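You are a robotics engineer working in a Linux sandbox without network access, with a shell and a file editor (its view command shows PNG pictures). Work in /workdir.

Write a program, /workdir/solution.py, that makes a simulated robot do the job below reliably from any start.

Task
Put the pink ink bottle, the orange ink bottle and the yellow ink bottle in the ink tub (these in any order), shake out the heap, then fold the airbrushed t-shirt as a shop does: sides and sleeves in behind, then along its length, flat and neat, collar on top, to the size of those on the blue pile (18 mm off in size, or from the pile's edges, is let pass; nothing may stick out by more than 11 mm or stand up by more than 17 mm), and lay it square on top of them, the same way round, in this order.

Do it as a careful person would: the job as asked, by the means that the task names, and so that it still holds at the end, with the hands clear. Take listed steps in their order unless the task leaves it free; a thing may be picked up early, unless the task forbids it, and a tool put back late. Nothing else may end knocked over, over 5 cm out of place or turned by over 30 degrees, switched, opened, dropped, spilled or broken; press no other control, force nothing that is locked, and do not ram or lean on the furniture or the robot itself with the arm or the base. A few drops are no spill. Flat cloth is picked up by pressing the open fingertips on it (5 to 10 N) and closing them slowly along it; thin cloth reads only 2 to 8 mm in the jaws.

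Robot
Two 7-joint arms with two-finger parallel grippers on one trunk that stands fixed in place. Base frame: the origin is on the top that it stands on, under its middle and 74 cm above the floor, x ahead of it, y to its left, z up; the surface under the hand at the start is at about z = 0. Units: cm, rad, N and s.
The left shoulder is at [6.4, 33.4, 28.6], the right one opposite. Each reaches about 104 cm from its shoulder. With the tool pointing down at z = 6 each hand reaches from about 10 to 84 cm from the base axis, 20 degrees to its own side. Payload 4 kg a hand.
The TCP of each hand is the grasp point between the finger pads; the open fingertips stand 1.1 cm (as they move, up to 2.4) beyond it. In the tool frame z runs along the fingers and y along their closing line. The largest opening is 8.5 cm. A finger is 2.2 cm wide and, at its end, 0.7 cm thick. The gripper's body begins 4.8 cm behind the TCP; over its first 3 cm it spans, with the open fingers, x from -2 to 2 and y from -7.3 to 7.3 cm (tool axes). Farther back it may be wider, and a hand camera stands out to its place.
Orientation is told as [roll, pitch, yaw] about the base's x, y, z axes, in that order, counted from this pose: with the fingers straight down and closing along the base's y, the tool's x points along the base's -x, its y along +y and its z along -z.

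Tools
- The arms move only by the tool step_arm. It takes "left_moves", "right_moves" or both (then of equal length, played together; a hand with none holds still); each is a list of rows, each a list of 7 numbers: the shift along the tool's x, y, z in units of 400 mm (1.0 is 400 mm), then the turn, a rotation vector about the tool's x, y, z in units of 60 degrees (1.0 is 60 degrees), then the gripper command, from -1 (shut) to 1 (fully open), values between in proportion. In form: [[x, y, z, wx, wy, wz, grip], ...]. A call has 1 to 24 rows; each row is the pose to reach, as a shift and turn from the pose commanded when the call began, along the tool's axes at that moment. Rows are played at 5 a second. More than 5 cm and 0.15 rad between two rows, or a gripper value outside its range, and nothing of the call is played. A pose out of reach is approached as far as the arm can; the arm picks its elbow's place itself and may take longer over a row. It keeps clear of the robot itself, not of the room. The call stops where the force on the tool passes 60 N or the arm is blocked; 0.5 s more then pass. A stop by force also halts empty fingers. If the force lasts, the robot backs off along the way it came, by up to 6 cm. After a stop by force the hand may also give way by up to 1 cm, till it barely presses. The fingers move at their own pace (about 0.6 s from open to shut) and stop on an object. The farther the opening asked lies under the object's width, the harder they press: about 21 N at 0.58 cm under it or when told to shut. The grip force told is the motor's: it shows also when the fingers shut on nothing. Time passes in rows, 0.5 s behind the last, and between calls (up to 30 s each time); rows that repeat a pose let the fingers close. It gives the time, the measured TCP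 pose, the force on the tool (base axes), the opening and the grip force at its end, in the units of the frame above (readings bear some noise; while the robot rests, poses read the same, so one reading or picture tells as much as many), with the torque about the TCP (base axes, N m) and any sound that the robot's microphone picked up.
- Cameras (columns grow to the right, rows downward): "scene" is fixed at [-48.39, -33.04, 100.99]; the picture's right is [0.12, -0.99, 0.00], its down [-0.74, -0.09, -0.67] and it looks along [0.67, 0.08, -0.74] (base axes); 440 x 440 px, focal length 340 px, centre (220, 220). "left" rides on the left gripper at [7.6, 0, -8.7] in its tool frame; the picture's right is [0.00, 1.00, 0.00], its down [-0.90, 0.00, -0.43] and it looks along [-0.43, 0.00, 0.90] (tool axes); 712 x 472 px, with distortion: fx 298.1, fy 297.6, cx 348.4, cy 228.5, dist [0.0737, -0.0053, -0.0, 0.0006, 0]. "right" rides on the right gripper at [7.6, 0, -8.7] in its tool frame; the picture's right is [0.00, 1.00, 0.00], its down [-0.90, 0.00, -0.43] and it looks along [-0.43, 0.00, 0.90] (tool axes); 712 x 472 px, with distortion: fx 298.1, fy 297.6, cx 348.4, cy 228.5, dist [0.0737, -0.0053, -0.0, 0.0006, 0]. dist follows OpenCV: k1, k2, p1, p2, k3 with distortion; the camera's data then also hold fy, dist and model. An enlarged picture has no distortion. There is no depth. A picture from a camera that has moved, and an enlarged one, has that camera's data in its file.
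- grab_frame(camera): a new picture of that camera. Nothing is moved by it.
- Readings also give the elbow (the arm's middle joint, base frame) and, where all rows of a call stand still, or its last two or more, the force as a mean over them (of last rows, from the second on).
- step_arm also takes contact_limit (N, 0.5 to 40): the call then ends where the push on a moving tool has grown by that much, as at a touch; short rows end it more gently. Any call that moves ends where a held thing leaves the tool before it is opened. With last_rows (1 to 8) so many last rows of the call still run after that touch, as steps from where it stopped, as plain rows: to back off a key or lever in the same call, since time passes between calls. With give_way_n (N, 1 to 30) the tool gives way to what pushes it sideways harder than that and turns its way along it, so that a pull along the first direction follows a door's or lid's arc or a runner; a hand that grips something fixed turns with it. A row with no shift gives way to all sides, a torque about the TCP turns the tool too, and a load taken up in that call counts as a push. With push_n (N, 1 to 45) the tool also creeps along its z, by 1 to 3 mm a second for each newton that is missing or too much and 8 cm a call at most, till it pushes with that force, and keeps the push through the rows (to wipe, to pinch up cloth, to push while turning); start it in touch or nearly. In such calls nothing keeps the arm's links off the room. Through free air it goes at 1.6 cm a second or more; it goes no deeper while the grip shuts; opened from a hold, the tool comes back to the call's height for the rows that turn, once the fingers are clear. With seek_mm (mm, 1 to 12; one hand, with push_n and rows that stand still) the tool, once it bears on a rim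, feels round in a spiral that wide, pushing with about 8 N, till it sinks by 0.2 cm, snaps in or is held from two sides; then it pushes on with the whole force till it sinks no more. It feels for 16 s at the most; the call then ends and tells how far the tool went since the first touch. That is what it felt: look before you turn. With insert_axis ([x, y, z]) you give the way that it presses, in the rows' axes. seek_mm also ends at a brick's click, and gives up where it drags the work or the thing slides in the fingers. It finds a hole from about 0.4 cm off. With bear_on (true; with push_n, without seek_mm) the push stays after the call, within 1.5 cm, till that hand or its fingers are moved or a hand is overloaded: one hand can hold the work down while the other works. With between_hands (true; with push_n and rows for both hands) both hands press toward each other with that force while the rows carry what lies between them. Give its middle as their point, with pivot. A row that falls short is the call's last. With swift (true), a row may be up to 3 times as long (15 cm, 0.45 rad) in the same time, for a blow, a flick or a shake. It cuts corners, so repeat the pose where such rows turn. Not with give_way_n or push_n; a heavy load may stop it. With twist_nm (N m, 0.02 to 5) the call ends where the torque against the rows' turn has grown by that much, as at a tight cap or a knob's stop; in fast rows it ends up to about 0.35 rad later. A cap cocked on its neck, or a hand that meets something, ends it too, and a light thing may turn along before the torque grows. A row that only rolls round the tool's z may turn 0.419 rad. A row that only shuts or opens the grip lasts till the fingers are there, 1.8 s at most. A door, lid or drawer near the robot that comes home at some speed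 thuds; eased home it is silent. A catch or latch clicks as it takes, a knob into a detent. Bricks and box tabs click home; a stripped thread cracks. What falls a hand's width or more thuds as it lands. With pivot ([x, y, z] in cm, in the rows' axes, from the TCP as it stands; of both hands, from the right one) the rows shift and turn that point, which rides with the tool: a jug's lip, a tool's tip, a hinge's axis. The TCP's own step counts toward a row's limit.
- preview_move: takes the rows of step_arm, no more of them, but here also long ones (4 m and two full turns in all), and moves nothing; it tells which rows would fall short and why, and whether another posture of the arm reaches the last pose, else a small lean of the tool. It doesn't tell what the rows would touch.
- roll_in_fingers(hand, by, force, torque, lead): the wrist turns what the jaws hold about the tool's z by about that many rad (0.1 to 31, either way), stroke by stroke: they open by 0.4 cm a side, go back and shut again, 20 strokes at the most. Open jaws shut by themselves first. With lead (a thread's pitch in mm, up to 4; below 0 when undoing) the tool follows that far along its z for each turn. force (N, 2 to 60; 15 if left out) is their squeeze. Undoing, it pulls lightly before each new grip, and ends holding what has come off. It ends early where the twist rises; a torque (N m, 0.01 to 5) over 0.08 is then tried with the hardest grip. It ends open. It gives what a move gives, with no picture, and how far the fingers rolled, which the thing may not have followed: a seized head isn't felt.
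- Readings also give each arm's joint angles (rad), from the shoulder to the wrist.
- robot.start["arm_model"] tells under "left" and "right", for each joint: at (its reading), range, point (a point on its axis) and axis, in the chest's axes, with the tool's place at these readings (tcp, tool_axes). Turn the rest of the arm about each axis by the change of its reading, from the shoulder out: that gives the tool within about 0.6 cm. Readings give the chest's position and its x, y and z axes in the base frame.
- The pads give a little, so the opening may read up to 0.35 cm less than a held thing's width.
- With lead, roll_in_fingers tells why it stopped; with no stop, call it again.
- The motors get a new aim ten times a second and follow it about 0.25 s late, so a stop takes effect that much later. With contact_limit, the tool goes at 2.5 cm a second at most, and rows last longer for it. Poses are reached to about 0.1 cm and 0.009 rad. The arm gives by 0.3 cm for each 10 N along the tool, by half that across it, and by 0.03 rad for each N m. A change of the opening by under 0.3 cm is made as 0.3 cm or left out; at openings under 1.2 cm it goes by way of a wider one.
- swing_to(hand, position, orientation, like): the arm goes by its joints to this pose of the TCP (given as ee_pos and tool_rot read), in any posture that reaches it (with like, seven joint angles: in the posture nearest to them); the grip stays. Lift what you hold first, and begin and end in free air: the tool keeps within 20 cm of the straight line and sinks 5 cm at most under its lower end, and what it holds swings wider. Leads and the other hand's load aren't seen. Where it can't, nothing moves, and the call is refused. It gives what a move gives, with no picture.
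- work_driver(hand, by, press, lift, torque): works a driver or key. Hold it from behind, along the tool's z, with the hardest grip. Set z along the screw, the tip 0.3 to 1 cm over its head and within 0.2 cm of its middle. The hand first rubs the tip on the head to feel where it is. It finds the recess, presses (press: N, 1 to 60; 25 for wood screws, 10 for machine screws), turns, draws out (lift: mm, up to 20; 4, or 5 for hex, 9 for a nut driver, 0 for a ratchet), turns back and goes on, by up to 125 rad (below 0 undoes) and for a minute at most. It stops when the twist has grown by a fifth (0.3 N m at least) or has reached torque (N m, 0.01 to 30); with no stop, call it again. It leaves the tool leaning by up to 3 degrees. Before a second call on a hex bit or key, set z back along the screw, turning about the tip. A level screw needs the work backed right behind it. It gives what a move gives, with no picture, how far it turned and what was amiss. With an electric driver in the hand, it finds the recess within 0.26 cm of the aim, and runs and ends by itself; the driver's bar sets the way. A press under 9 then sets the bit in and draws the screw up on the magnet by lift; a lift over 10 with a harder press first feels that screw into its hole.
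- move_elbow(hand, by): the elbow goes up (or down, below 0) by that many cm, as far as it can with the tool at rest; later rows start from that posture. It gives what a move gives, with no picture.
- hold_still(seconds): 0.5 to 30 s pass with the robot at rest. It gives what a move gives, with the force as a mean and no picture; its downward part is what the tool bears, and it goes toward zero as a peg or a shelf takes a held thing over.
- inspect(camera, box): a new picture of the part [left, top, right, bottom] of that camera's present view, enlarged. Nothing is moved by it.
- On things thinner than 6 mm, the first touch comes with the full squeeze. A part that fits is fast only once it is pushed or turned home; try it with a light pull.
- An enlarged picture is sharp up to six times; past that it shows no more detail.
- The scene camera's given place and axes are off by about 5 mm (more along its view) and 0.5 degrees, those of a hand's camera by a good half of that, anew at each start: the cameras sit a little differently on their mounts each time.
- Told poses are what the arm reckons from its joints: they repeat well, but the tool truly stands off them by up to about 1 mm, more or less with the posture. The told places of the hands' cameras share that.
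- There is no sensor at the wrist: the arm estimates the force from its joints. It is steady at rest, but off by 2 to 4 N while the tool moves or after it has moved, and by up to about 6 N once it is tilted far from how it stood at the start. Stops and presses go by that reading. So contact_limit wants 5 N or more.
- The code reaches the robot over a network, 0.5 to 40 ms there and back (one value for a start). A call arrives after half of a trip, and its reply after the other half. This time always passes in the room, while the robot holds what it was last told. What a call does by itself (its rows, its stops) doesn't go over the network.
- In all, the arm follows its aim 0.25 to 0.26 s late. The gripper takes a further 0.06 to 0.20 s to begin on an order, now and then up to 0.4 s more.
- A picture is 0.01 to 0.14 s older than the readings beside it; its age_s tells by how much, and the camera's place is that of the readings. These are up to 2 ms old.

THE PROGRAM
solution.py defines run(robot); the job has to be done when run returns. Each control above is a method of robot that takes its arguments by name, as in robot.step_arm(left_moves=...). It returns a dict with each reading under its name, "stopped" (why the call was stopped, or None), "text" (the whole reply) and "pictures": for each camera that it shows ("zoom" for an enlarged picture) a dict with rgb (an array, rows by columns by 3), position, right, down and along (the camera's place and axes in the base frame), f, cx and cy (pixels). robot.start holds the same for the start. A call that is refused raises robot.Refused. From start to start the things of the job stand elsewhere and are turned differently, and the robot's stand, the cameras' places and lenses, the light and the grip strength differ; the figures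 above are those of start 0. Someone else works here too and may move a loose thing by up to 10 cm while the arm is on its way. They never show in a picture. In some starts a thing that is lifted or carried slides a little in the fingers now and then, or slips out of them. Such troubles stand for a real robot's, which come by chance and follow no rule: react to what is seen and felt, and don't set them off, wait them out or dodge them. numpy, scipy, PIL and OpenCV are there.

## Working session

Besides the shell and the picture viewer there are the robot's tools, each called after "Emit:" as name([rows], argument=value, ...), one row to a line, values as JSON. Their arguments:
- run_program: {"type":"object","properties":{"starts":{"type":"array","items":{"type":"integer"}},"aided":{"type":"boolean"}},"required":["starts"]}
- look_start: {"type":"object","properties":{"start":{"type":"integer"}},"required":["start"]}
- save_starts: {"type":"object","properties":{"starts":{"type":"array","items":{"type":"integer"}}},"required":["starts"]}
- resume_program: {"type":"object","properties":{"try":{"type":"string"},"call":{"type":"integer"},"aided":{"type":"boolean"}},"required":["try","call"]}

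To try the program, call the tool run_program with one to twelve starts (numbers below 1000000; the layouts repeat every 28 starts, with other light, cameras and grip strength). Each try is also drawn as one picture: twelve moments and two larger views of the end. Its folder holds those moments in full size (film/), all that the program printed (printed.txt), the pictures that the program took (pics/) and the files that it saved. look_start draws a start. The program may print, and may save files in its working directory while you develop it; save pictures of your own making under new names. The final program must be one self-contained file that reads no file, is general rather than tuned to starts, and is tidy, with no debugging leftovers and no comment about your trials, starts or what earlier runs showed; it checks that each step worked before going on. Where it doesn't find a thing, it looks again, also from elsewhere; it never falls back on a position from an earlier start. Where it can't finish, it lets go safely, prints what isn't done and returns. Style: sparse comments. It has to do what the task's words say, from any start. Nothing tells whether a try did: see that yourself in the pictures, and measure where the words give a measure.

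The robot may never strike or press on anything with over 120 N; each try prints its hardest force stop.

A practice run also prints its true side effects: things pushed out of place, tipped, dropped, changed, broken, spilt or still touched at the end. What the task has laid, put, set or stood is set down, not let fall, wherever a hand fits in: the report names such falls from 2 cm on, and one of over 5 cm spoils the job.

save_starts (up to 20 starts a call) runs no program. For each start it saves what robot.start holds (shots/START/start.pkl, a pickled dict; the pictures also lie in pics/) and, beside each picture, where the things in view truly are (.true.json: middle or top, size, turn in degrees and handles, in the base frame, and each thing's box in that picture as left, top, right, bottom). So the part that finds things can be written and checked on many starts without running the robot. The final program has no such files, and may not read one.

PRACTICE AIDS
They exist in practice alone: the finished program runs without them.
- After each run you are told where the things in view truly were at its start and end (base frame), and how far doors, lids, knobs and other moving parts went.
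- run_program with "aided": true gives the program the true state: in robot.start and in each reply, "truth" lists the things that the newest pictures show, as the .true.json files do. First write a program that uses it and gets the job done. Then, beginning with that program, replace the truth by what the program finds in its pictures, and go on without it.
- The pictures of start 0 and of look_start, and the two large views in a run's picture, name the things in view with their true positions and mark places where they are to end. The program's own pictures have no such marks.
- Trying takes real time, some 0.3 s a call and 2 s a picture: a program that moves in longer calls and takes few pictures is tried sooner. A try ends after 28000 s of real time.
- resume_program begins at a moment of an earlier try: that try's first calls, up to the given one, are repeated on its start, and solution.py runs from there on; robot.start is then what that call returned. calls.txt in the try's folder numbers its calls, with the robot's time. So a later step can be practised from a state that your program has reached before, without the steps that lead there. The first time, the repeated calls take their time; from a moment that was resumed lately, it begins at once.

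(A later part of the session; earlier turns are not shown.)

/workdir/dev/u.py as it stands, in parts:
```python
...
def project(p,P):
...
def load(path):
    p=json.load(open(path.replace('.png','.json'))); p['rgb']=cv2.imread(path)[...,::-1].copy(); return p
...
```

```bash
cd /workdir; ls -R runs/003_start0 | head -80; cut -c1-260 runs/003_start0/printed.txt | head -60; cat runs/003_start0/calls.txt | cut -c1-200
```

```text
runs/003_start0:
calls.txt
film
film.png
pics
printed.txt
solution.py

runs/003_start0/film:
00_0s.png
01_6s.png
02_6s.png
03_12s.png
04_18s.png
05_18s.png
06_18s.png
07_18s.png
08_24s.png
09_24s.png
10_24s.png
11_24s.png

runs/003_start0/pics:
000_left.json
000_left.png
000_right.json
000_right.png
000_scene.json
000_scene.png
002_right.json
002_right.png
003_zoom.json
003_zoom.png
005_right.json
005_right.png
013_scene.json
013_scene.png
017_scene.json
017_scene.png
018_zoom.json
018_zoom.png
[1 t=2.1 real=2] go right stop=None | l [45.96, -2.02, 37.21] F[0.2, 0.0, 0.1] w8.53 g0.1 | r [20.93, -72.97, 33.86] F[1.1, 1.1, -0.2] w8.53 g0.1
t: 2.1
left_ee_pos: [45.96, -2.02, 37.21]
left_tool_rot: [-0.002, -0.002, 0.0]
left_force: [0.2, 0.0, 0.1]
left_torque: [0.02, -0.01, 0.06]
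left_width: 8.53
left_grasp_force: 0.1
left_joint angles: [0.763, 0.545, 0.096, 0.913, -0.051, 1.684, 2.456]
left_elbow: [22.21, 18.3, 64.61]
right_ee_pos: [20.93, -72.97, 33.86]
right_tool_rot: [0.002, 0.44, -0.001]
right_force: [1.1, 1.1, -0.2]
right_torque: [-0.03, 0.28, 0.15]
right_width: 8.53
right_grasp_force: 0.1
right_joint angles: [-0.471, 0.515, 0.841, 1.307, 0.042, 1.614, -1.874]
right_elbow: [24.5, -43.31, 64.99]
right joints allow a turn about the tool's z of: [2.094, -5.411]
chest position: [-0.01, 0.0, 28.58]
chest axes: [[1.0, 0.0, 0.0], [0.0, 1.0, 0.0], [0.0, 0.0, 1.0]]
dict_keys(['stopped', 'text', 't', 'left_ee_pos', 'left_tool_rot', 'left_force', 'left_torque', 'left_width', 'left_grasp_force', 'left_joint angles', 'left_elbow', 'right_ee_pos', 'right_tool_rot', 'right_force', 'right_torque', 'right_width', 'right_grasp_fo
[2 t=2.1 real=4] pic right stop=None | l [45.96, -2.02, 37.21] F[0.2, 0.0, 0.1] w8.53 g0.1 | r [20.93, -72.97, 33.86] F[1.1, 1.1, -0.2] w8.53 g0.1
[3 t=2.1 real=5] zoom right stop=None | l [45.96, -2.02, 37.21] F[0.2, 0.0, 0.1] w8.53 g0.1 | r [20.93, -72.97, 33.86] F[1.1, 1.1, -0.2] w8.53 g0.1
{'position': array([ 17.78, -72.99,  45.  ]), 'right': array([7.e-04, 1.e+00, 6.e-04]), 'down': array([ 1.e+00, -7.e-04,  3.e-03]), 'along': array([ 3.e-03,  6.e-04, -1.e+00]), 'f': 605.2, 'cx': 356.8, 'cy': 238.2, 'age_s': 0.039, 'rgb': (475, 712, 3)}
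[4 t=4.6 real=8] go right stop=None | l [45.96, -2.02, 37.19] F[0.1, 0.2, 0.0] w8.53 g0.2 | r [41.11, -75.67, 31.81] F[-1.4, 1.3, 0.7] w8.53 g0.1
[5 t=4.6 real=9] pic right stop=None | l [45.96, -2.02, 37.19] F[0.1, 0.2, 0.0] w8.53 g0.2 | r [41.11, -75.67, 31.81] F[-1.4, 1.3, 0.7] w8.53 g0.1
[6 t=6.1 real=11] go right stop=None | l [45.96, -2.01, 37.2] F[0.2, 0.3, 0.1] w8.53 g0.0 | r [48.98, -78.92, 15.05] F[0.0, 0.2, 0.6] w8.53 g0.2
[7 t=12.0 real=59] go right stop=stopped in row 5 (right hand): the force on the tool changed by as much as was asked; the commanded pose now lies on the row's line, as far along as the tool got | l [45.96, -2.01, 37.19] F[0.1, 0.2, -0.2] w8.53 g0.1 | r [49.03
[8 t=15.2 real=163] grip right stop=None | l [45.96, -2.0, 37.2] F[0.0, 0.1, -0.2] w8.53 g0.2 | r [49.25, -79.26, 4.13] F[2.0, -2.6, 15.3] w1.73 g19.9
[9 t=18.1 real=215] go right stop=None | l [45.96, -2.01, 37.2] F[0.2, 0.3, 0.2] w8.53 g0.0 | r [48.94, -79.25, 34.73] F[1.6, 1.9, -1.3] w1.52 g16.7
[10 t=18.1 real=218] pic scene stop=None | l [45.96, -2.01, 37.2] F[0.2, 0.3, 0.2] w8.53 g0.0 | r [48.94, -79.25, 34.73] F[1.6, 1.9, -1.3] w1.52 g16.7
[11 t=21.0 real=273] go right stop=None | l [45.96, -2.02, 37.19] F[0.1, 0.0, -0.1] w8.53 g0.1 | r [46.65, -60.18, 48.74] F[1.4, -0.5, 1.6] w1.52 g16.2
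[12 t=23.6 real=310] still stop=None | l [45.96, -2.01, 37.18] F[0.2, 0.2, -0.2] w8.53 g0.1 | r [46.65, -60.2, 48.74] F[1.4, -0.5, 1.7] w1.52 g16.6
t: 23.6
left_ee_pos: [45.96, -2.01, 37.18]
left_tool_rot: [0.0, -0.002, 0.0]
left_force: [0.2, 0.2, -0.2]
left_mean force: [0.17, 0.19, -0.04]
left_torque: [-0.08, 0.05, 0.0]
left_width: 8.53
left_grasp_force: 0.1
left_joint angles: [0.761, 0.545, 0.094, 0.913, -0.049, 1.686, 2.456]
left_elbow: [22.21, 18.29, 64.5]
right_ee_pos: [46.65, -60.2, 48.74]
right_tool_rot: [0.0, -0.005, 0.002]
right_force: [1.4, -0.5, 1.7]
right_mean force: [1.43, -0.54, 1.64]
right_torque: [0.07, 0.3, 0.04]
right_width: 1.52
right_grasp_force: 16.6
right_joint angles: [-0.569, 0.518, 0.072, 0.569, -0.044, 2.049, -2.529]
right_elbow: [23.29, -44.71, 65.09]
chest position: [-0.01, 0.0, 28.58]
chest axes: [[1.0, 0.0, 0.0], [0.0, 1.0, 0.0], [0.0, 0.0, 1.0]]
[13 t=23.6 real=312] pic scene stop=None | l [45.96, -2.01, 37.18] F[0.2, 0.2, -0.2] w8.53 g0.1 | r [46.65, -60.2, 48.74] F[1.4, -0.5, 1.7] w1.52 g16.6
[14 t=23.6 real=314] zoom scene stop=None | l [45.96, -2.01, 37.18] F[0.2, 0.2, -0.2] w8.53 g0.1 | r [46.65, -60.2, 48.74] F[1.4, -0.5, 1.7] w1.52 g16.6
{'position': array([-48.39, -33.04, 100.99]), 'right': array([ 0.1177, -0.993 ,  0.    ]), 'down': array([-0.7353, -0.0872, -0.6721]), 'along': array([ 0.6674,  0.0791, -0.7404]), 'f': 574.8, 'cx': 67.7, 'cy': 372.3, 'age_s': 0.077, 'rgb': (440, 440, 3)}
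[{'name': 'pink ink bottle', 'centre': [2.4, -17.3, 5.0], 'size': [3.6, 3.6, 9.9], 'yaw': -85.0, 'tilt': 0, 'foot_top_z': [0.0, 9.9]}, {'name': 'ink tub inside', 'top': [16.1, 0.3, 0.4], 'size': [14.0, 12.0], 'yaw': -78.0}, {'name': 'orange ink bottle', 'centr
1 2.1 s step_arm
2 2.2 s grab_frame
3 2.2 s inspect
4 4.6 s step_arm
5 4.6 s grab_frame
6 6.1 s step_arm
7 12.0 s step_arm
8 15.2 s step_arm
9 18.1 s step_arm
10 18.1 s grab_frame
11 21.0 s step_arm
12 23.6 s hold_still
13 23.6 s grab_frame
14 23.6 s inspect
```

View /workdir/runs/003_start0/film.png

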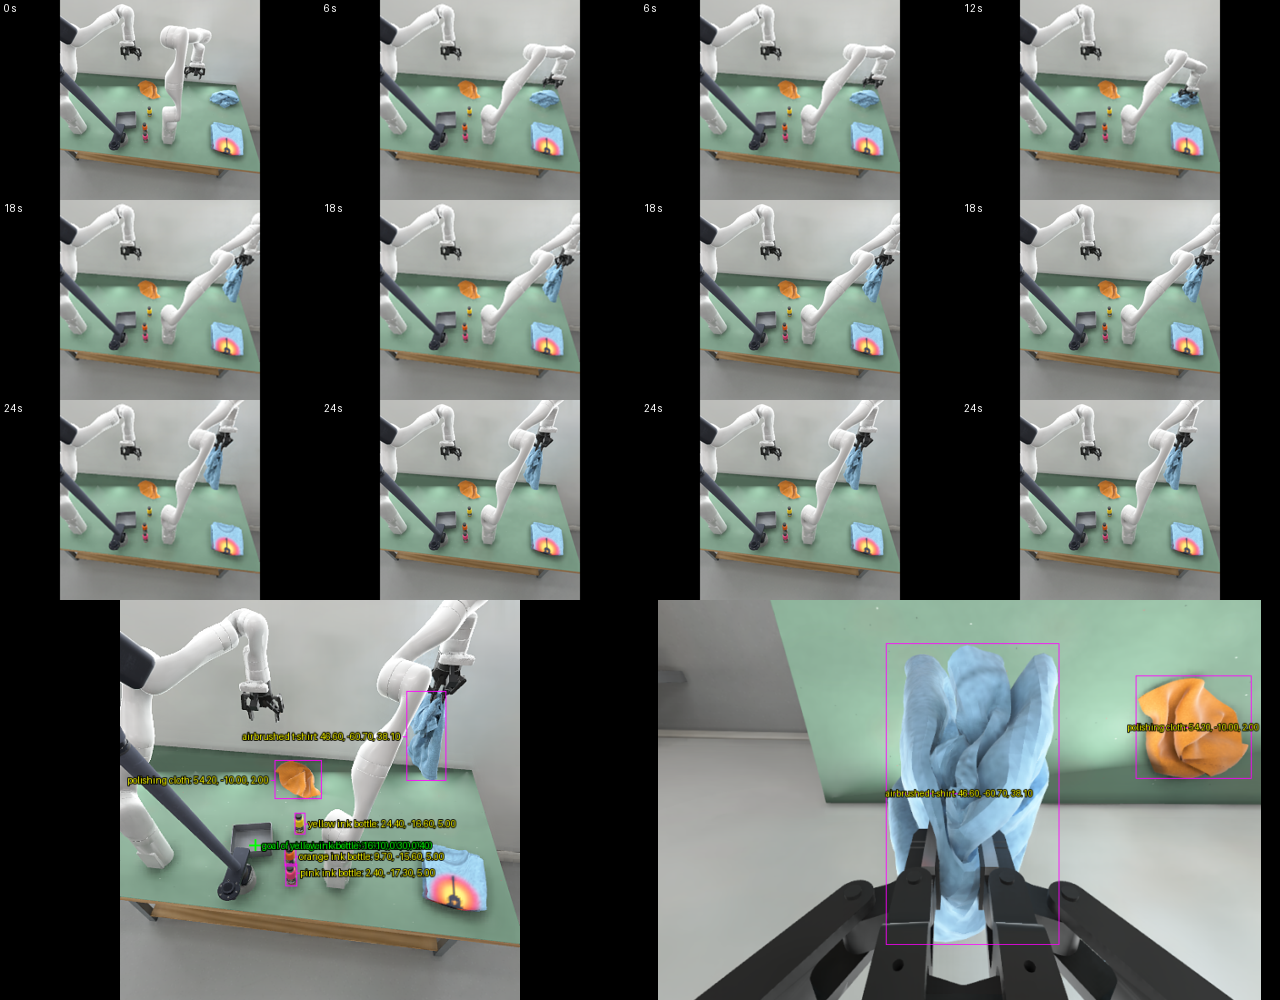

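View /workdir/runs/003_start0/pics/003_zoom.png

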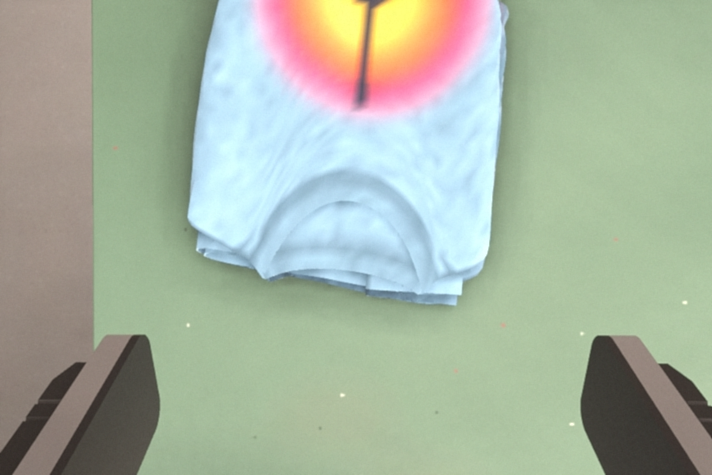

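View /workdir/runs/003_start0/pics/005_right.png

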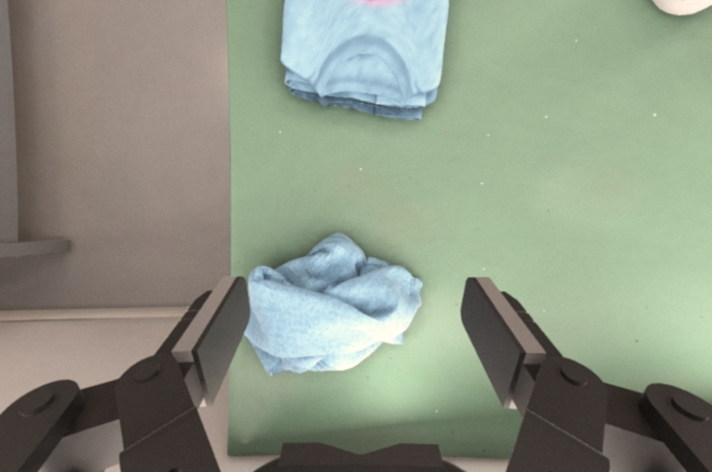

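View /workdir/runs/003_start0/pics/018_zoom.png

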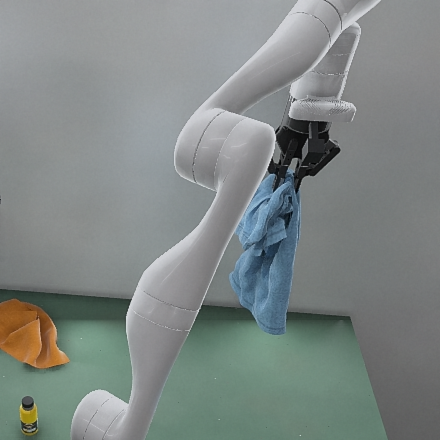

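```bash
cd /workdir; cat > dev/mast.py <<'E'
import sys; sys.path.insert(0,'dev')
from u import *
# voxel carving of the dark blue-grey mast
g=np.stack(np.meshgrid(np.arange(-30,12,1.),np.arange(-15,15.1,1.),np.arange(0,110,1.),indexing='ij'),-1).reshape(-1,3)
hit=np.zeros(len(g)); seen=np.zeros(len(g))
for s in range(28):
    p=load(f'shots/{s}/pics/000_scene.png'); im=p['rgb'].astype(float)
    m=((im.max(-1)<105)&(im[...,2]>=im[...,1]-6)).astype(np.uint8)
    m=cv2.dilate(m,np.ones((3,3),np.uint8))
    uv=project(p,g); ok=np.isfinite(uv).all(1)&(uv>=0).all(1)&(uv<439).all(1)
    i=np.round(uv[ok]).astype(int); seen[ok]+=1; hit[ok]+=m[i[:,1],i[:,0]]
fr=hit/np.maximum(seen,1)
for z in list(range(0,20,2))+list(range(20,110,6)):
    k=(g[:,2]==z)&(seen>=3)
    if not k.any(): continue
    mx=fr[k].max(); q=g[k&(fr>=mx*0.85)]
    print(z,round(mx,2),int(seen[k].max()),q.min(0)[:2],q.max(0)[:2],q.mean(0)[:2].round(1))
E
python3 dev/mast.py; python3 - <<'E'
import cv2,numpy as np
a=cv2.imread('/workdir/shots/9/pics/000_scene.png'); b=cv2.imread('/workdir/shots/16/pics/000_scene.png')
cv2.imwrite('/workdir/dev/t.png',cv2.resize(np.hstack([a,b]),None,fx=2,fy=2,interpolation=cv2.INTER_CUBIC))
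E
```

```text
0 0.86 28 [-4. -3.] [1. 0.] [-1.8 -1.9]
2 0.89 28 [-5. -4.] [2. 2.] [-1.5 -1. ]
4 0.93 28 [-5. -3.] [3. 3.] [-0.7 -0.2]
6 0.93 28 [-6. -3.] [5. 4.] [0.3 0.1]
8 0.93 28 [-10.  -2.] [7. 3.] [-0.6  0.2]
10 0.96 28 [-11.  -3.] [7. 3.] [-3.2 -0. ]
12 0.96 28 [-9. -3.] [4. 2.] [-3.6 -0.4]
14 0.93 28 [-5. -3.] [1. 2.] [-1.5 -0.5]
16 0.96 28 [-3. -2.] [0. 1.] [-1.5 -0.4]
18 0.93 28 [-4. -1.] [0. 1.] [-1.7 -0.1]
20 0.93 28 [-4. -2.] [-1.  1.] [-2.5 -0.2]
26 1.0 28 [-5. -1.] [-2.  1.] [-3.5  0. ]
32 0.93 28 [-7. -1.] [-4.  1.] [-5.2  0. ]
38 0.93 28 [-8. -1.] [-5.  1.] [-6.7  0. ]
44 0.85 28 [-10.  -1.] [-7.  1.] [-8.3  0.1]
50 0.77 27 [-12.  -2.] [-7.  1.] [-9.8 -0.4]
56 0.8 24 [-13.  -2.] [-10.   1.] [-11.7  -0.4]
62 0.93 22 [-15.  -2.] [-11.   1.] [-13.   -0.5]
68 1.0 16 [-17.  -2.] [-13.   1.] [-15.   -0.1]
74 1.0 9 [-20.  -2.] [-14.   1.] [-17.   -0.5]
80 1.0 7 [-27.  -7.] [10. 15.] [-6.   3.3]
86 1.0 5 [-29. -11.] [-10.   1.] [-18.3  -5.7]
```

View /workdir/dev/t.png

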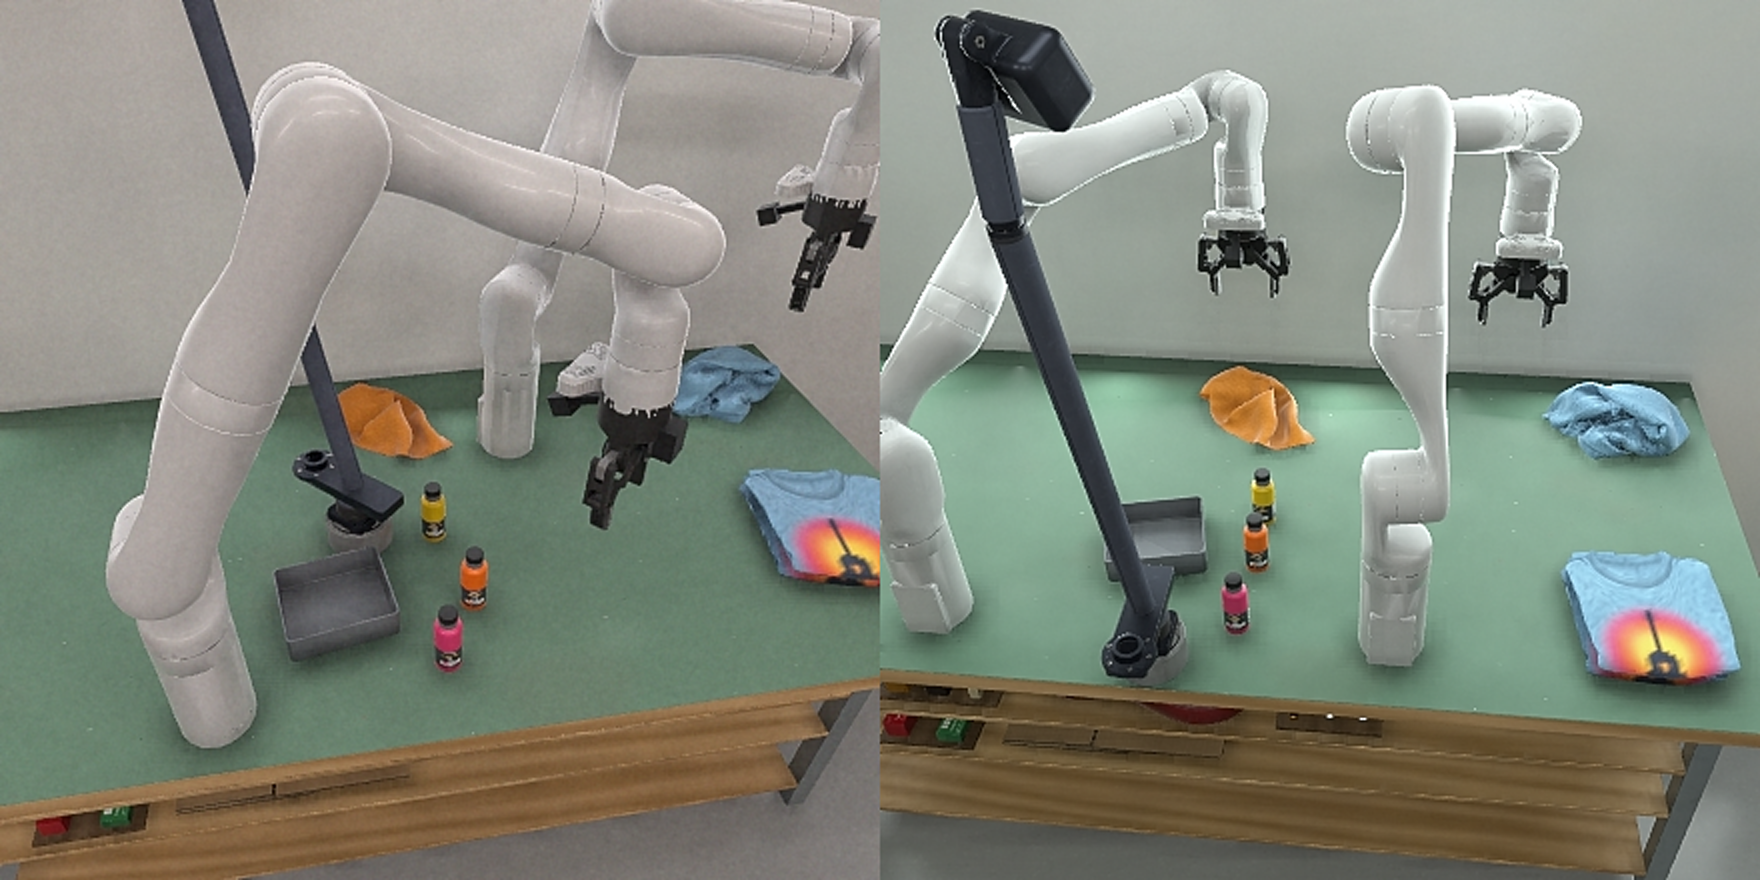

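```bash
cd /workdir; cat > dev/k0.py <<'E'
import pickle,numpy as np
from scipy.spatial.transform import Rotation as Rot
np.set_printoptions(precision=2,suppress=True)
for s in (0,3):
  st=pickle.load(open(f'shots/{s}/start.pkl','rb'))
  for h,m in st['arm_model'].items():
    P=np.array(m['point']+[m['tcp']]); A=np.array(m['axis']+m['tool_axes'])
    for i in range(7):
        R=Rot.from_rotvec(-m['at'][i]*A[i]).as_matrix()
        P[i+1:]=(P[i+1:]-P[i])@R.T+P[i]; A[i+1:]=A[i+1:]@R.T
    print(h,m['at']); print(np.hstack([P,A[:8]])); print(A[7:])
E
python3 dev/k0.py | head -56
```

```text
left [0.76236, 0.54489, 0.09564, 0.91159, -0.04992, 1.68564, 2.4555]
[[  6.    33.   -12.83   0.     0.    -1.  ]
 [  6.    33.54  -0.    -0.     1.     0.  ]
 [  6.    34.18  21.04   0.     0.     1.  ]
 [  6.01  33.54  42.08  -0.     1.    -0.  ]
 [  6.    32.9   62.92   0.     0.     1.  ]
 [  6.    32.88  73.51  -0.     1.    -0.  ]
 [  6.    32.87  90.26   0.     0.     1.  ]
 [  5.99  32.87 104.46  -1.    -0.     0.  ]]
[[-1. -0.  0.]
 [ 0. -1.  0.]
 [ 0.  0.  1.]]
right [0.16912, 0.22183, 0.67806, 1.73154, -0.14643, 1.23883, -2.59583]
[[  6.   -33.   -12.83   0.     0.     1.  ]
 [  6.   -33.54   0.    -0.     1.     0.  ]
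 [  6.   -34.18  21.05  -0.     0.    -1.  ]
 [  5.99 -33.54  42.08  -0.     1.     0.  ]
 [  5.99 -32.9   62.92   0.     0.    -1.  ]
 [  5.99 -32.88  73.52  -0.     1.    -0.  ]
 [  5.98 -32.86  90.27   0.    -0.    -1.  ]
 [  5.98 -32.87 104.47  -1.    -0.    -0.  ]]
[[-1. -0. -0.]
 [ 0. -1.  0.]
 [-0.  0.  1.]]
left [-0.33737, 0.19303, 0.38048, 1.56713, -0.0733, 1.39504, -2.41658]
[[  6.    33.   -12.83   0.     0.    -1.  ]
 [  6.    33.54   0.     0.     1.     0.  ]
 [  6.    34.17  21.04  -0.     0.     1.  ]
 [  6.    33.54  42.08   0.     1.    -0.  ]
 [  5.99  32.9   62.92  -0.     0.     1.  ]
 [  5.99  32.89  73.52   0.     1.    -0.  ]
 [  5.99  32.87  90.26  -0.     0.     1.  ]
 [  5.98  32.87 104.47  -1.     0.    -0.  ]]
[[-1.  0. -0.]
 [-0. -1.  0.]
 [-0.  0.  1.]]
right [0.90809, 0.4194, 0.07418, 1.25437, -0.02985, 1.46869, 2.30418]
[[  6.   -33.   -12.83   0.     0.     1.  ]
 [  6.   -33.53   0.     0.     1.     0.  ]
 [  6.   -34.18  21.04  -0.     0.    -1.  ]
 [  6.   -33.53  42.08  -0.     1.     0.  ]
 [  6.   -32.9   62.92   0.    -0.    -1.  ]
 [  5.99 -32.88  73.51   0.     1.     0.  ]
 [  6.   -32.87  90.26  -0.     0.    -1.  ]
 [  6.   -32.88 104.46  -1.     0.     0.  ]]
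[[-1.  0.  0.]
 [-0. -1. -0.]
 [ 0. -0.  1.]]
```

Emit:
run_program(starts=[0,1,2,3,5,7,9,10,13,14,17,20], aided=true)

```text
start 0: the program ran to its end; ended at 29 s after 12 calls; force stops 0; side effects: ts tee is still touched; picture: runs/004_start0/film.png
truly, at the start (base frame, cm): pink ink bottle middle [2.4, -17.3, 5.0], turned -85.0 degrees; ink tub inside top [16.1, 0.3, 0.4], turned -78.0 degrees; orange ink bottle middle [9.7, -15.6, 5.0], turned -109.0 degrees; yellow ink bottle middle [24.4, -16.6, 5.0], turned -80.0 degrees; airbrushed t-shirt middle [49.1, -79.4, 3.2], its own corners (two of the hem, then the upper outer ends) [[53.5, -83.7, 0.2], [48.9, -77.7, 0.1], [49.9, -68.2, 0.8], [55.6, -75.8, 1.3]], the middle of its top edge [50.1, -67.3, 0.4], 19% lying open; polishing cloth middle [54.2, -10.0, 2.0], its own corners [[54.3, -11.1, 0.1], [58.7, -0.9, 0.1], [56.5, -2.0, 3.8], [45.2, -23.0, 0.1]], 29% lying open
truly, at the end (base frame, cm): pink ink bottle middle [2.4, -17.3, 5.0], turned -85.0 degrees; ink tub inside top [16.1, 0.3, 0.4], turned -78.0 degrees; orange ink bottle middle [9.7, -15.6, 5.0], turned -109.0 degrees; yellow ink bottle middle [24.4, -16.6, 5.0], turned -80.0 degrees; airbrushed t-shirt middle [46.1, -77.5, 54.4], its own corners (two of the hem, then the upper outer ends) [[52.4, -84.3, 39.8], [49.4, -78.9, 38.9], [46.6, -78.6, 48.4], [53.0, -78.6, 52.7]], the middle of its top edge [49.2, -72.5, 48.8], 10% lying open; polishing cloth middle [54.2, -10.0, 2.0], its own corners [[54.3, -11.1, 0.1], [58.7, -0.9, 0.1], [56.5, -2.0, 3.8], [45.2, -23.0, 0.1]], 29% lying open
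p=None | l [45.95, -2.04, 44.96] F[-0.9, 0.3, -2.0] w8.53 g0.1 | r [41.4, -46.87, 28.28] F[-0.3, 0.6, 0.0] w8.53 g0.1
[ 0.72  0.24 -0.    1.2  -0.    1.3   0.  ] [0.738, 0.236, 0.024, 1.208, -0.002, 1.297, 0.0]
[2 t=7.8 real=11] pic left stop=None | l [45.95, -2.04, 44.96] F[-0.9, 0.3, -2.0] w8.53 g0.1 | r [41.4, -46.87, 28.28] F[-0.3, 0.6, 0.0] w8.53 g0.1
[3 t=16.0 real=28] swing right stop=None | l [45.96, -2.04, 44.95] F[-0.9, 0.1, -1.9] w8.53 g0.1 | r [41.44, -46.89, 44.98] F[-0.1, -0.1, -0.2] w8.53 g0.1
[-0.37 -0.13 -0.    1.6   0.    1.27 -0.  ] [-0.353, -0.127, 0.024, 1.599, 0.0, 1.269, 0.005]
[4 t=16.0 real=31] pic right stop=None | l [45.96, -2.04, 44.95] F[-0.9, 0.1, -1.9] w8.53 g0.1 | r [41.44, -46.89, 44.98] F[-0.1, -0.1, -0.2] w8.53 g0.1
[5 t=18.9 real=38] go right stop=None | l [45.96, -2.04, 44.94] F[-0.6, 0.4, -1.9] w8.53 g0.0 | r [44.99, -74.88, 28.12] F[0.8, 1.1, 0.1] w8.53 g0.2
[-0.82  0.41 -0.    1.48  0.    0.9  -0.  ] [-0.637, 0.412, 0.278, 1.494, -0.164, 0.902, 0.131]
[6 t=18.9 real=40] pic right stop=None | l [45.96, -2.04, 44.94] F[-0.6, 0.4, -1.9] w8.53 g0.0 | r [44.99, -74.88, 28.12] F[0.8, 1.1, 0.1] w8.53 g0.2
[7 t=18.9 real=42] zoom right stop=None | l [45.96, -2.04, 44.94] F[-0.6, 0.4, -1.9] w8.53 g0.0 | r [44.99, -74.88, 28.12] F[0.8, 1.1, 0.1] w8.53 g0.2
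[8 t=21.4 real=47] go right stop=None | l [45.96, -2.05, 44.94] F[-1.0, 0.1, -2.5] w8.53 g0.2 | r [49.0, -79.46, 11.1] F[-0.5, 0.9, -0.4] w8.53 g0.1
[9 t=22.3 real=57] go right stop=None | l [45.95, -2.04, 44.95] F[-0.8, 0.1, -2.3] w8.53 g0.2 | r [49.02, -79.46, 5.18] F[-0.6, 1.0, 3.0] w5.55 g0.1
[10 t=24.6 real=172] grip right stop=None | l [45.96, -2.04, 44.95] F[-0.6, 0.1, -2.2] w8.53 g0.2 | r [49.03, -79.42, 5.15] F[0.9, 1.1, 3.0] w1.25 g19.3
[11 t=28.5 real=304] go right stop=None | l [45.96, -2.04, 44.95] F[-0.8, 0.2, -2.2] w8.53 g0.0 | r [43.63, -73.51, 61.96] F[-0.6, -0.1, -1.4] w1.2 g18.5
[-0.82 -0.08 -0.    1.47  0.    0.65 -0.  ] [-0.52, -0.089, 0.267, 1.482, 0.079, 0.644, -0.058]
[12 t=28.5 real=307] pic scene stop=None | l [45.96, -2.04, 44.95] F[-0.8, 0.2, -2.2] w8.53 g0.0 | r [43.63, -73.51, 61.96] F[-0.6, -0.1, -1.4] w1.2 g18.5
[{'name': 'airbrushed t-shirt', 'centre': [46.1, -77.5, 54.4], 'corners': [[40.0, -82.2, 40.6], [52.2, -85.1, 42.0], [53.6, -74.5, 57.3], [43.7, -70.2, 53.9]], 'top_z': 66.1, 'own_corners': [[52.5, -84.3, 39.8], [49.4, -78.9, 38.9], [46.6, -78.5, 48.4], [53.0, -78.6, 52.7]], 'lies_open': 0.1, 'neck': [49.2, -72.4, 48.8]}]
end 18:30:20

start 1: the program ran to its end; ended at 26 s after 12 calls; force stops 0; side effects: ts tee is still touched; picture: runs/004_start1/film.png
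truly, at the start (base frame, cm): pink ink bottle middle [6.7, -20.0, 5.0], turned -115.0 degrees; ink tub inside top [20.4, -5.1, 0.4], turned -57.0 degrees; orange ink bottle middle [19.4, -21.4, 5.0], turned -106.0 degrees; yellow ink bottle middle [25.5, -20.4, 5.0], turned -106.0 degrees; airbrushed t-shirt middle [58.0, -77.7, 3.2], its own corners (two of the hem, then the upper outer ends) [[62.6, -81.8, 0.2], [57.8, -75.9, 0.1], [58.4, -66.4, 0.8], [64.4, -73.8, 1.3]], the middle of its top edge [58.5, -65.5, 0.4], 19% lying open; polishing cloth middle [59.2, -15.0, 2.0], its own corners [[59.3, -16.1, 0.1], [63.7, -5.9, 0.1], [61.5, -7.0, 3.8], [50.2, -28.0, 0.1]], 29% lying open; folded t-shirt middle [21.9, -79.9, 3.1], turned -89.0 degrees; folded t-shirt middle [22.8, -79.5, 1.0], turned -92.0 degrees; ink tub middle [20.4, -5.1, 2.3], turned -57.0 degrees
truly, at the end (base frame, cm): pink ink bottle middle [6.7, -20.0, 5.0], turned -115.0 degrees; ink tub inside top [20.4, -5.1, 0.4], turned -57.0 degrees; orange ink bottle middle [19.4, -21.4, 5.0], turned -106.0 degrees; yellow ink bottle middle [25.5, -20.4, 5.0], turned -106.0 degrees; airbrushed t-shirt middle [55.0, -75.9, 55.0], its own corners (two of the hem, then the upper outer ends) [[62.0, -82.4, 40.9], [58.7, -77.8, 39.4], [56.1, -77.8, 49.2], [62.4, -75.0, 54.7]], the middle of its top edge [57.9, -71.0, 49.5], 10% lying open
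wing left stop=None | l [45.43, -6.94, 44.97] F[0.6, -2.9, -0.2] w8.52 g0.0 | r [42.02, -54.79, 30.26] F[0.1, -0.1, 0.1] w8.52 g0.0
[ 0.79  0.32  0.    1.1   0.    1.33 -0.  ] [0.787, 0.316, -0.003, 1.096, 0.002, 1.332, 0.0]
[2 t=7.6 real=10] pic left stop=None | l [45.43, -6.94, 44.97] F[0.6, -2.9, -0.2] w8.52 g0.0 | r [42.02, -54.79, 30.26] F[0.1, -0.1, 0.1] w8.52 g0.0
[3 t=15.4 real=26] swing right stop=None | l [45.44, -6.94, 44.96] F[0.5, -2.7, -0.1] w8.52 g0.0 | r [42.0, -54.82, 45.01] F[-1.2, 1.8, 1.0] w8.52 g0.0
[-0.54 -0.03 -0.    1.51 -0.    1.26  0.  ] [-0.319, -0.037, 0.216, 1.515, 0.014, 1.262, -0.012]
[4 t=15.4 real=29] pic right stop=None | l [45.44, -6.94, 44.96] F[0.5, -2.7, -0.1] w8.52 g0.0 | r [42.0, -54.82, 45.01] F[-1.2, 1.8, 1.0] w8.52 g0.0
[5 t=17.6 real=34] go right stop=None | l [45.44, -6.94, 44.96] F[0.6, -2.9, -0.2] w8.52 g0.1 | r [53.53, -73.7, 27.98] F[0.5, 1.3, 1.1] w8.52 g0.0
[-0.71  0.54 -0.    1.28  0.    0.97  0.  ] [-0.534, 0.541, 0.304, 1.29, -0.209, 0.988, 0.15]
[6 t=17.6 real=36] pic right stop=None | l [45.44, -6.94, 44.96] F[0.6, -2.9, -0.2] w8.52 g0.1 | r [53.53, -73.7, 27.98] F[0.5, 1.3, 1.1] w8.52 g0.0
[7 t=17.6 real=38] zoom right stop=None | l [45.44, -6.94, 44.96] F[0.6, -2.9, -0.2] w8.52 g0.1 | r [53.53, -73.7, 27.98] F[0.5, 1.3, 1.1] w8.52 g0.0
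[8 t=19.2 real=42] go right stop=None | l [45.44, -6.93, 44.97] F[0.7, -2.9, 0.0] w8.52 g0.1 | r [58.14, -77.61, 10.97] F[0.5, 1.0, -0.6] w8.52 g0.1
[9 t=20.1 real=54] go right stop=None | l [45.44, -6.93, 44.96] F[0.8, -2.9, -0.1] w8.52 g0.1 | r [58.18, -77.62, 5.07] F[0.0, 1.1, 3.0] w5.52 g0.5
[10 t=22.7 real=174] grip right stop=None | l [45.44, -6.94, 44.96] F[0.7, -2.9, -0.1] w8.52 g0.1 | r [58.2, -77.6, 5.06] F[0.5, 1.3, 3.0] w1.2 g27.2
[11 t=25.8 real=291] go right stop=None | l [45.45, -6.94, 44.95] F[0.7, -2.9, -0.1] w8.52 g0.1 | r [52.01, -72.38, 61.97] F[-1.2, 3.0, 0.0] w1.15 g27.1
[-0.71  0.05 -0.    1.35  0.    0.64 -0.  ] [-0.417, 0.04, 0.314, 1.361, -0.044, 0.639, 0.035]
[12 t=25.8 real=292] pic scene stop=None | l [45.45, -6.94, 44.95] F[0.7, -2.9, -0.1] w8.52 g0.1 | r [52.01, -72.38, 61.97] F[-1.2, 3.0, 0.0] w1.15 g27.1
[{'name': 'airbrushed t-shirt', 'centre': [55.0, -75.9, 55.0], 'corners': [[49.5, -80.6, 41.0], [61.5, -83.5, 42.1], [61.7, -72.1, 58.1], [52.3, -68.9, 53.8]], 'top_z': 66.4, 'own_corners': [[62.1, -82.4, 40.9], [58.8, -77.9, 39.4], [56.1, -77.7, 49.2], [62.4, -75.0, 54.7]], 'lies_open': 0.1, 'neck': [57.8, -71.0, 49.5]}]
end 18:30:07

start 2: the program ran to its end; ended at 24 s after 12 calls; force stops 0; side effects: ts tee is still touched; picture: runs/004_start2/film.png
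truly, at the start (base frame, cm): pink ink bottle middle [23.6, -7.6, 5.0], turned 51.0 degrees; ink tub inside top [7.8, -12.3, 0.4], turned 53.0 degrees; orange ink bottle middle [19.9, -1.8, 5.0], turned 51.0 degrees; yellow ink bottle middle [8.8, 3.7, 5.0], turned 35.0 degrees; airbrushed t-shirt middle [41.5, 64.9, 3.2], its own corners (two of the hem, then the upper outer ends) [[42.7, 71.0, 0.2], [40.1, 63.9, 0.1], [31.7, 59.5, 0.8], [34.8, 68.4, 1.3]], the middle of its top edge [30.9, 59.1, 0.4], 19% lying open; folded t-shirt middle [61.4, 36.4, 3.1], turned 40.0 degrees
truly, at the end (base frame, cm): pink ink bottle middle [23.6, -7.6, 5.0], turned 51.0 degrees; ink tub inside top [7.8, -12.3, 0.4], turned 53.0 degrees; orange ink bottle middle [19.9, -1.8, 5.0], turned 51.0 degrees; yellow ink bottle middle [8.8, 3.7, 5.0], turned 35.0 degrees; airbrushed t-shirt middle [38.7, 62.4, 56.2], its own corners (two of the hem, then the upper outer ends) [[42.3, 72.1, 43.5], [38.7, 67.6, 41.7], [39.3, 63.4, 48.3], [36.5, 65.9, 54.7]], the middle of its top edge [33.5, 60.0, 47.3], 10% lying open
54296875, 0.02099609375)
[1 t=7.8 real=15] swing left stop=None | l [38.0, 54.36, 45.01] F[1.4, 0.0, 1.1] w8.53 g0.0 | r [36.94, 7.05, 34.61] F[0.0, 0.1, 0.1] w8.53 g0.1
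[-0.59 -0.12  0.    1.59 -0.    1.27  0.  ] [-0.525, -0.117, 0.059, 1.588, 0.005, 1.272, -0.003]
[2 t=7.8 real=18] pic left stop=None | l [38.0, 54.36, 45.01] F[1.4, 0.0, 1.1] w8.53 g0.0 | r [36.94, 7.05, 34.61] F[0.0, 0.1, 0.1] w8.53 g0.1
[3 t=15.0 real=30] swing right stop=None | l [38.01, 54.36, 45.01] F[1.6, -0.1, 1.1] w8.53 g0.0 | r [36.94, 7.04, 45.02] F[-1.2, 0.8, -2.3] w8.53 g0.0
[ 0.91  0.17 -0.    1.28 -0.    1.28  0.  ] [0.894, 0.175, -0.024, 1.285, 0.01, 1.283, -0.009]
[4 t=15.0 real=32] pic right stop=None | l [38.01, 54.36, 45.01] F[1.6, -0.1, 1.1] w8.53 g0.0 | r [36.94, 7.04, 45.02] F[-1.2, 0.8, -2.3] w8.53 g0.0
[5 t=16.6 real=34] go left stop=None | l [36.88, 60.96, 28.01] F[1.1, -1.3, 0.5] w8.53 g0.0 | r [36.93, 7.04, 45.02] F[-1.3, 0.7, -2.1] w8.53 g0.0
[-0.73  0.06 -0.    1.95 -0.    0.78  0.  ] [-0.595, 0.061, 0.152, 1.953, -0.014, 0.782, 0.023]
[6 t=16.6 real=35] pic left stop=None | l [36.88, 60.96, 28.01] F[1.1, -1.3, 0.5] w8.53 g0.0 | r [36.93, 7.04, 45.02] F[-1.3, 0.7, -2.1] w8.53 g0.0
[7 t=16.6 real=36] zoom left stop=None | l [36.88, 60.96, 28.01] F[1.1, -1.3, 0.5] w8.53 g0.0 | r [36.93, 7.04, 45.02] F[-1.3, 0.7, -2.1] w8.53 g0.0
[8 t=18.3 real=38] go left stop=None | l [41.35, 65.01, 10.94] F[0.6, -0.1, 0.7] w8.53 g0.0 | r [36.94, 7.04, 45.01] F[-0.9, 0.5, -2.1] w8.53 g0.0
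[9 t=19.2 real=62] go left stop=None | l [41.36, 65.0, 5.08] F[0.3, 0.3, 2.7] w5.26 g0.5 | r [36.93, 7.04, 45.0] F[-1.1, 0.6, -2.1] w8.53 g0.0
[10 t=20.9 real=129] grip left stop=None | l [41.31, 64.98, 5.1] F[1.1, -0.1, 3.3] w1.15 g29.3 | r [36.94, 7.04, 45.0] F[-1.1, 0.5, -2.2] w8.53 g0.1
[11 t=24.1 real=242] go left stop=None | l [35.5, 59.5, 62.08] F[0.5, 0.1, 3.8] w1.15 g28.6 | r [36.94, 7.05, 45.0] F[-1.2, 0.5, -2.2] w8.53 g0.1
[-0.73 -0.44  0.    1.71 -0.    0.77  0.  ] [-0.646, -0.44, 0.031, 1.703, 0.089, 0.782, -0.07]
[12 t=24.1 real=244] pic scene stop=None | l [35.5, 59.5, 62.08] F[0.5, 0.1, 3.8] w1.15 g28.6 | r [36.94, 7.05, 45.0] F[-1.2, 0.5, -2.2] w8.53 g0.1
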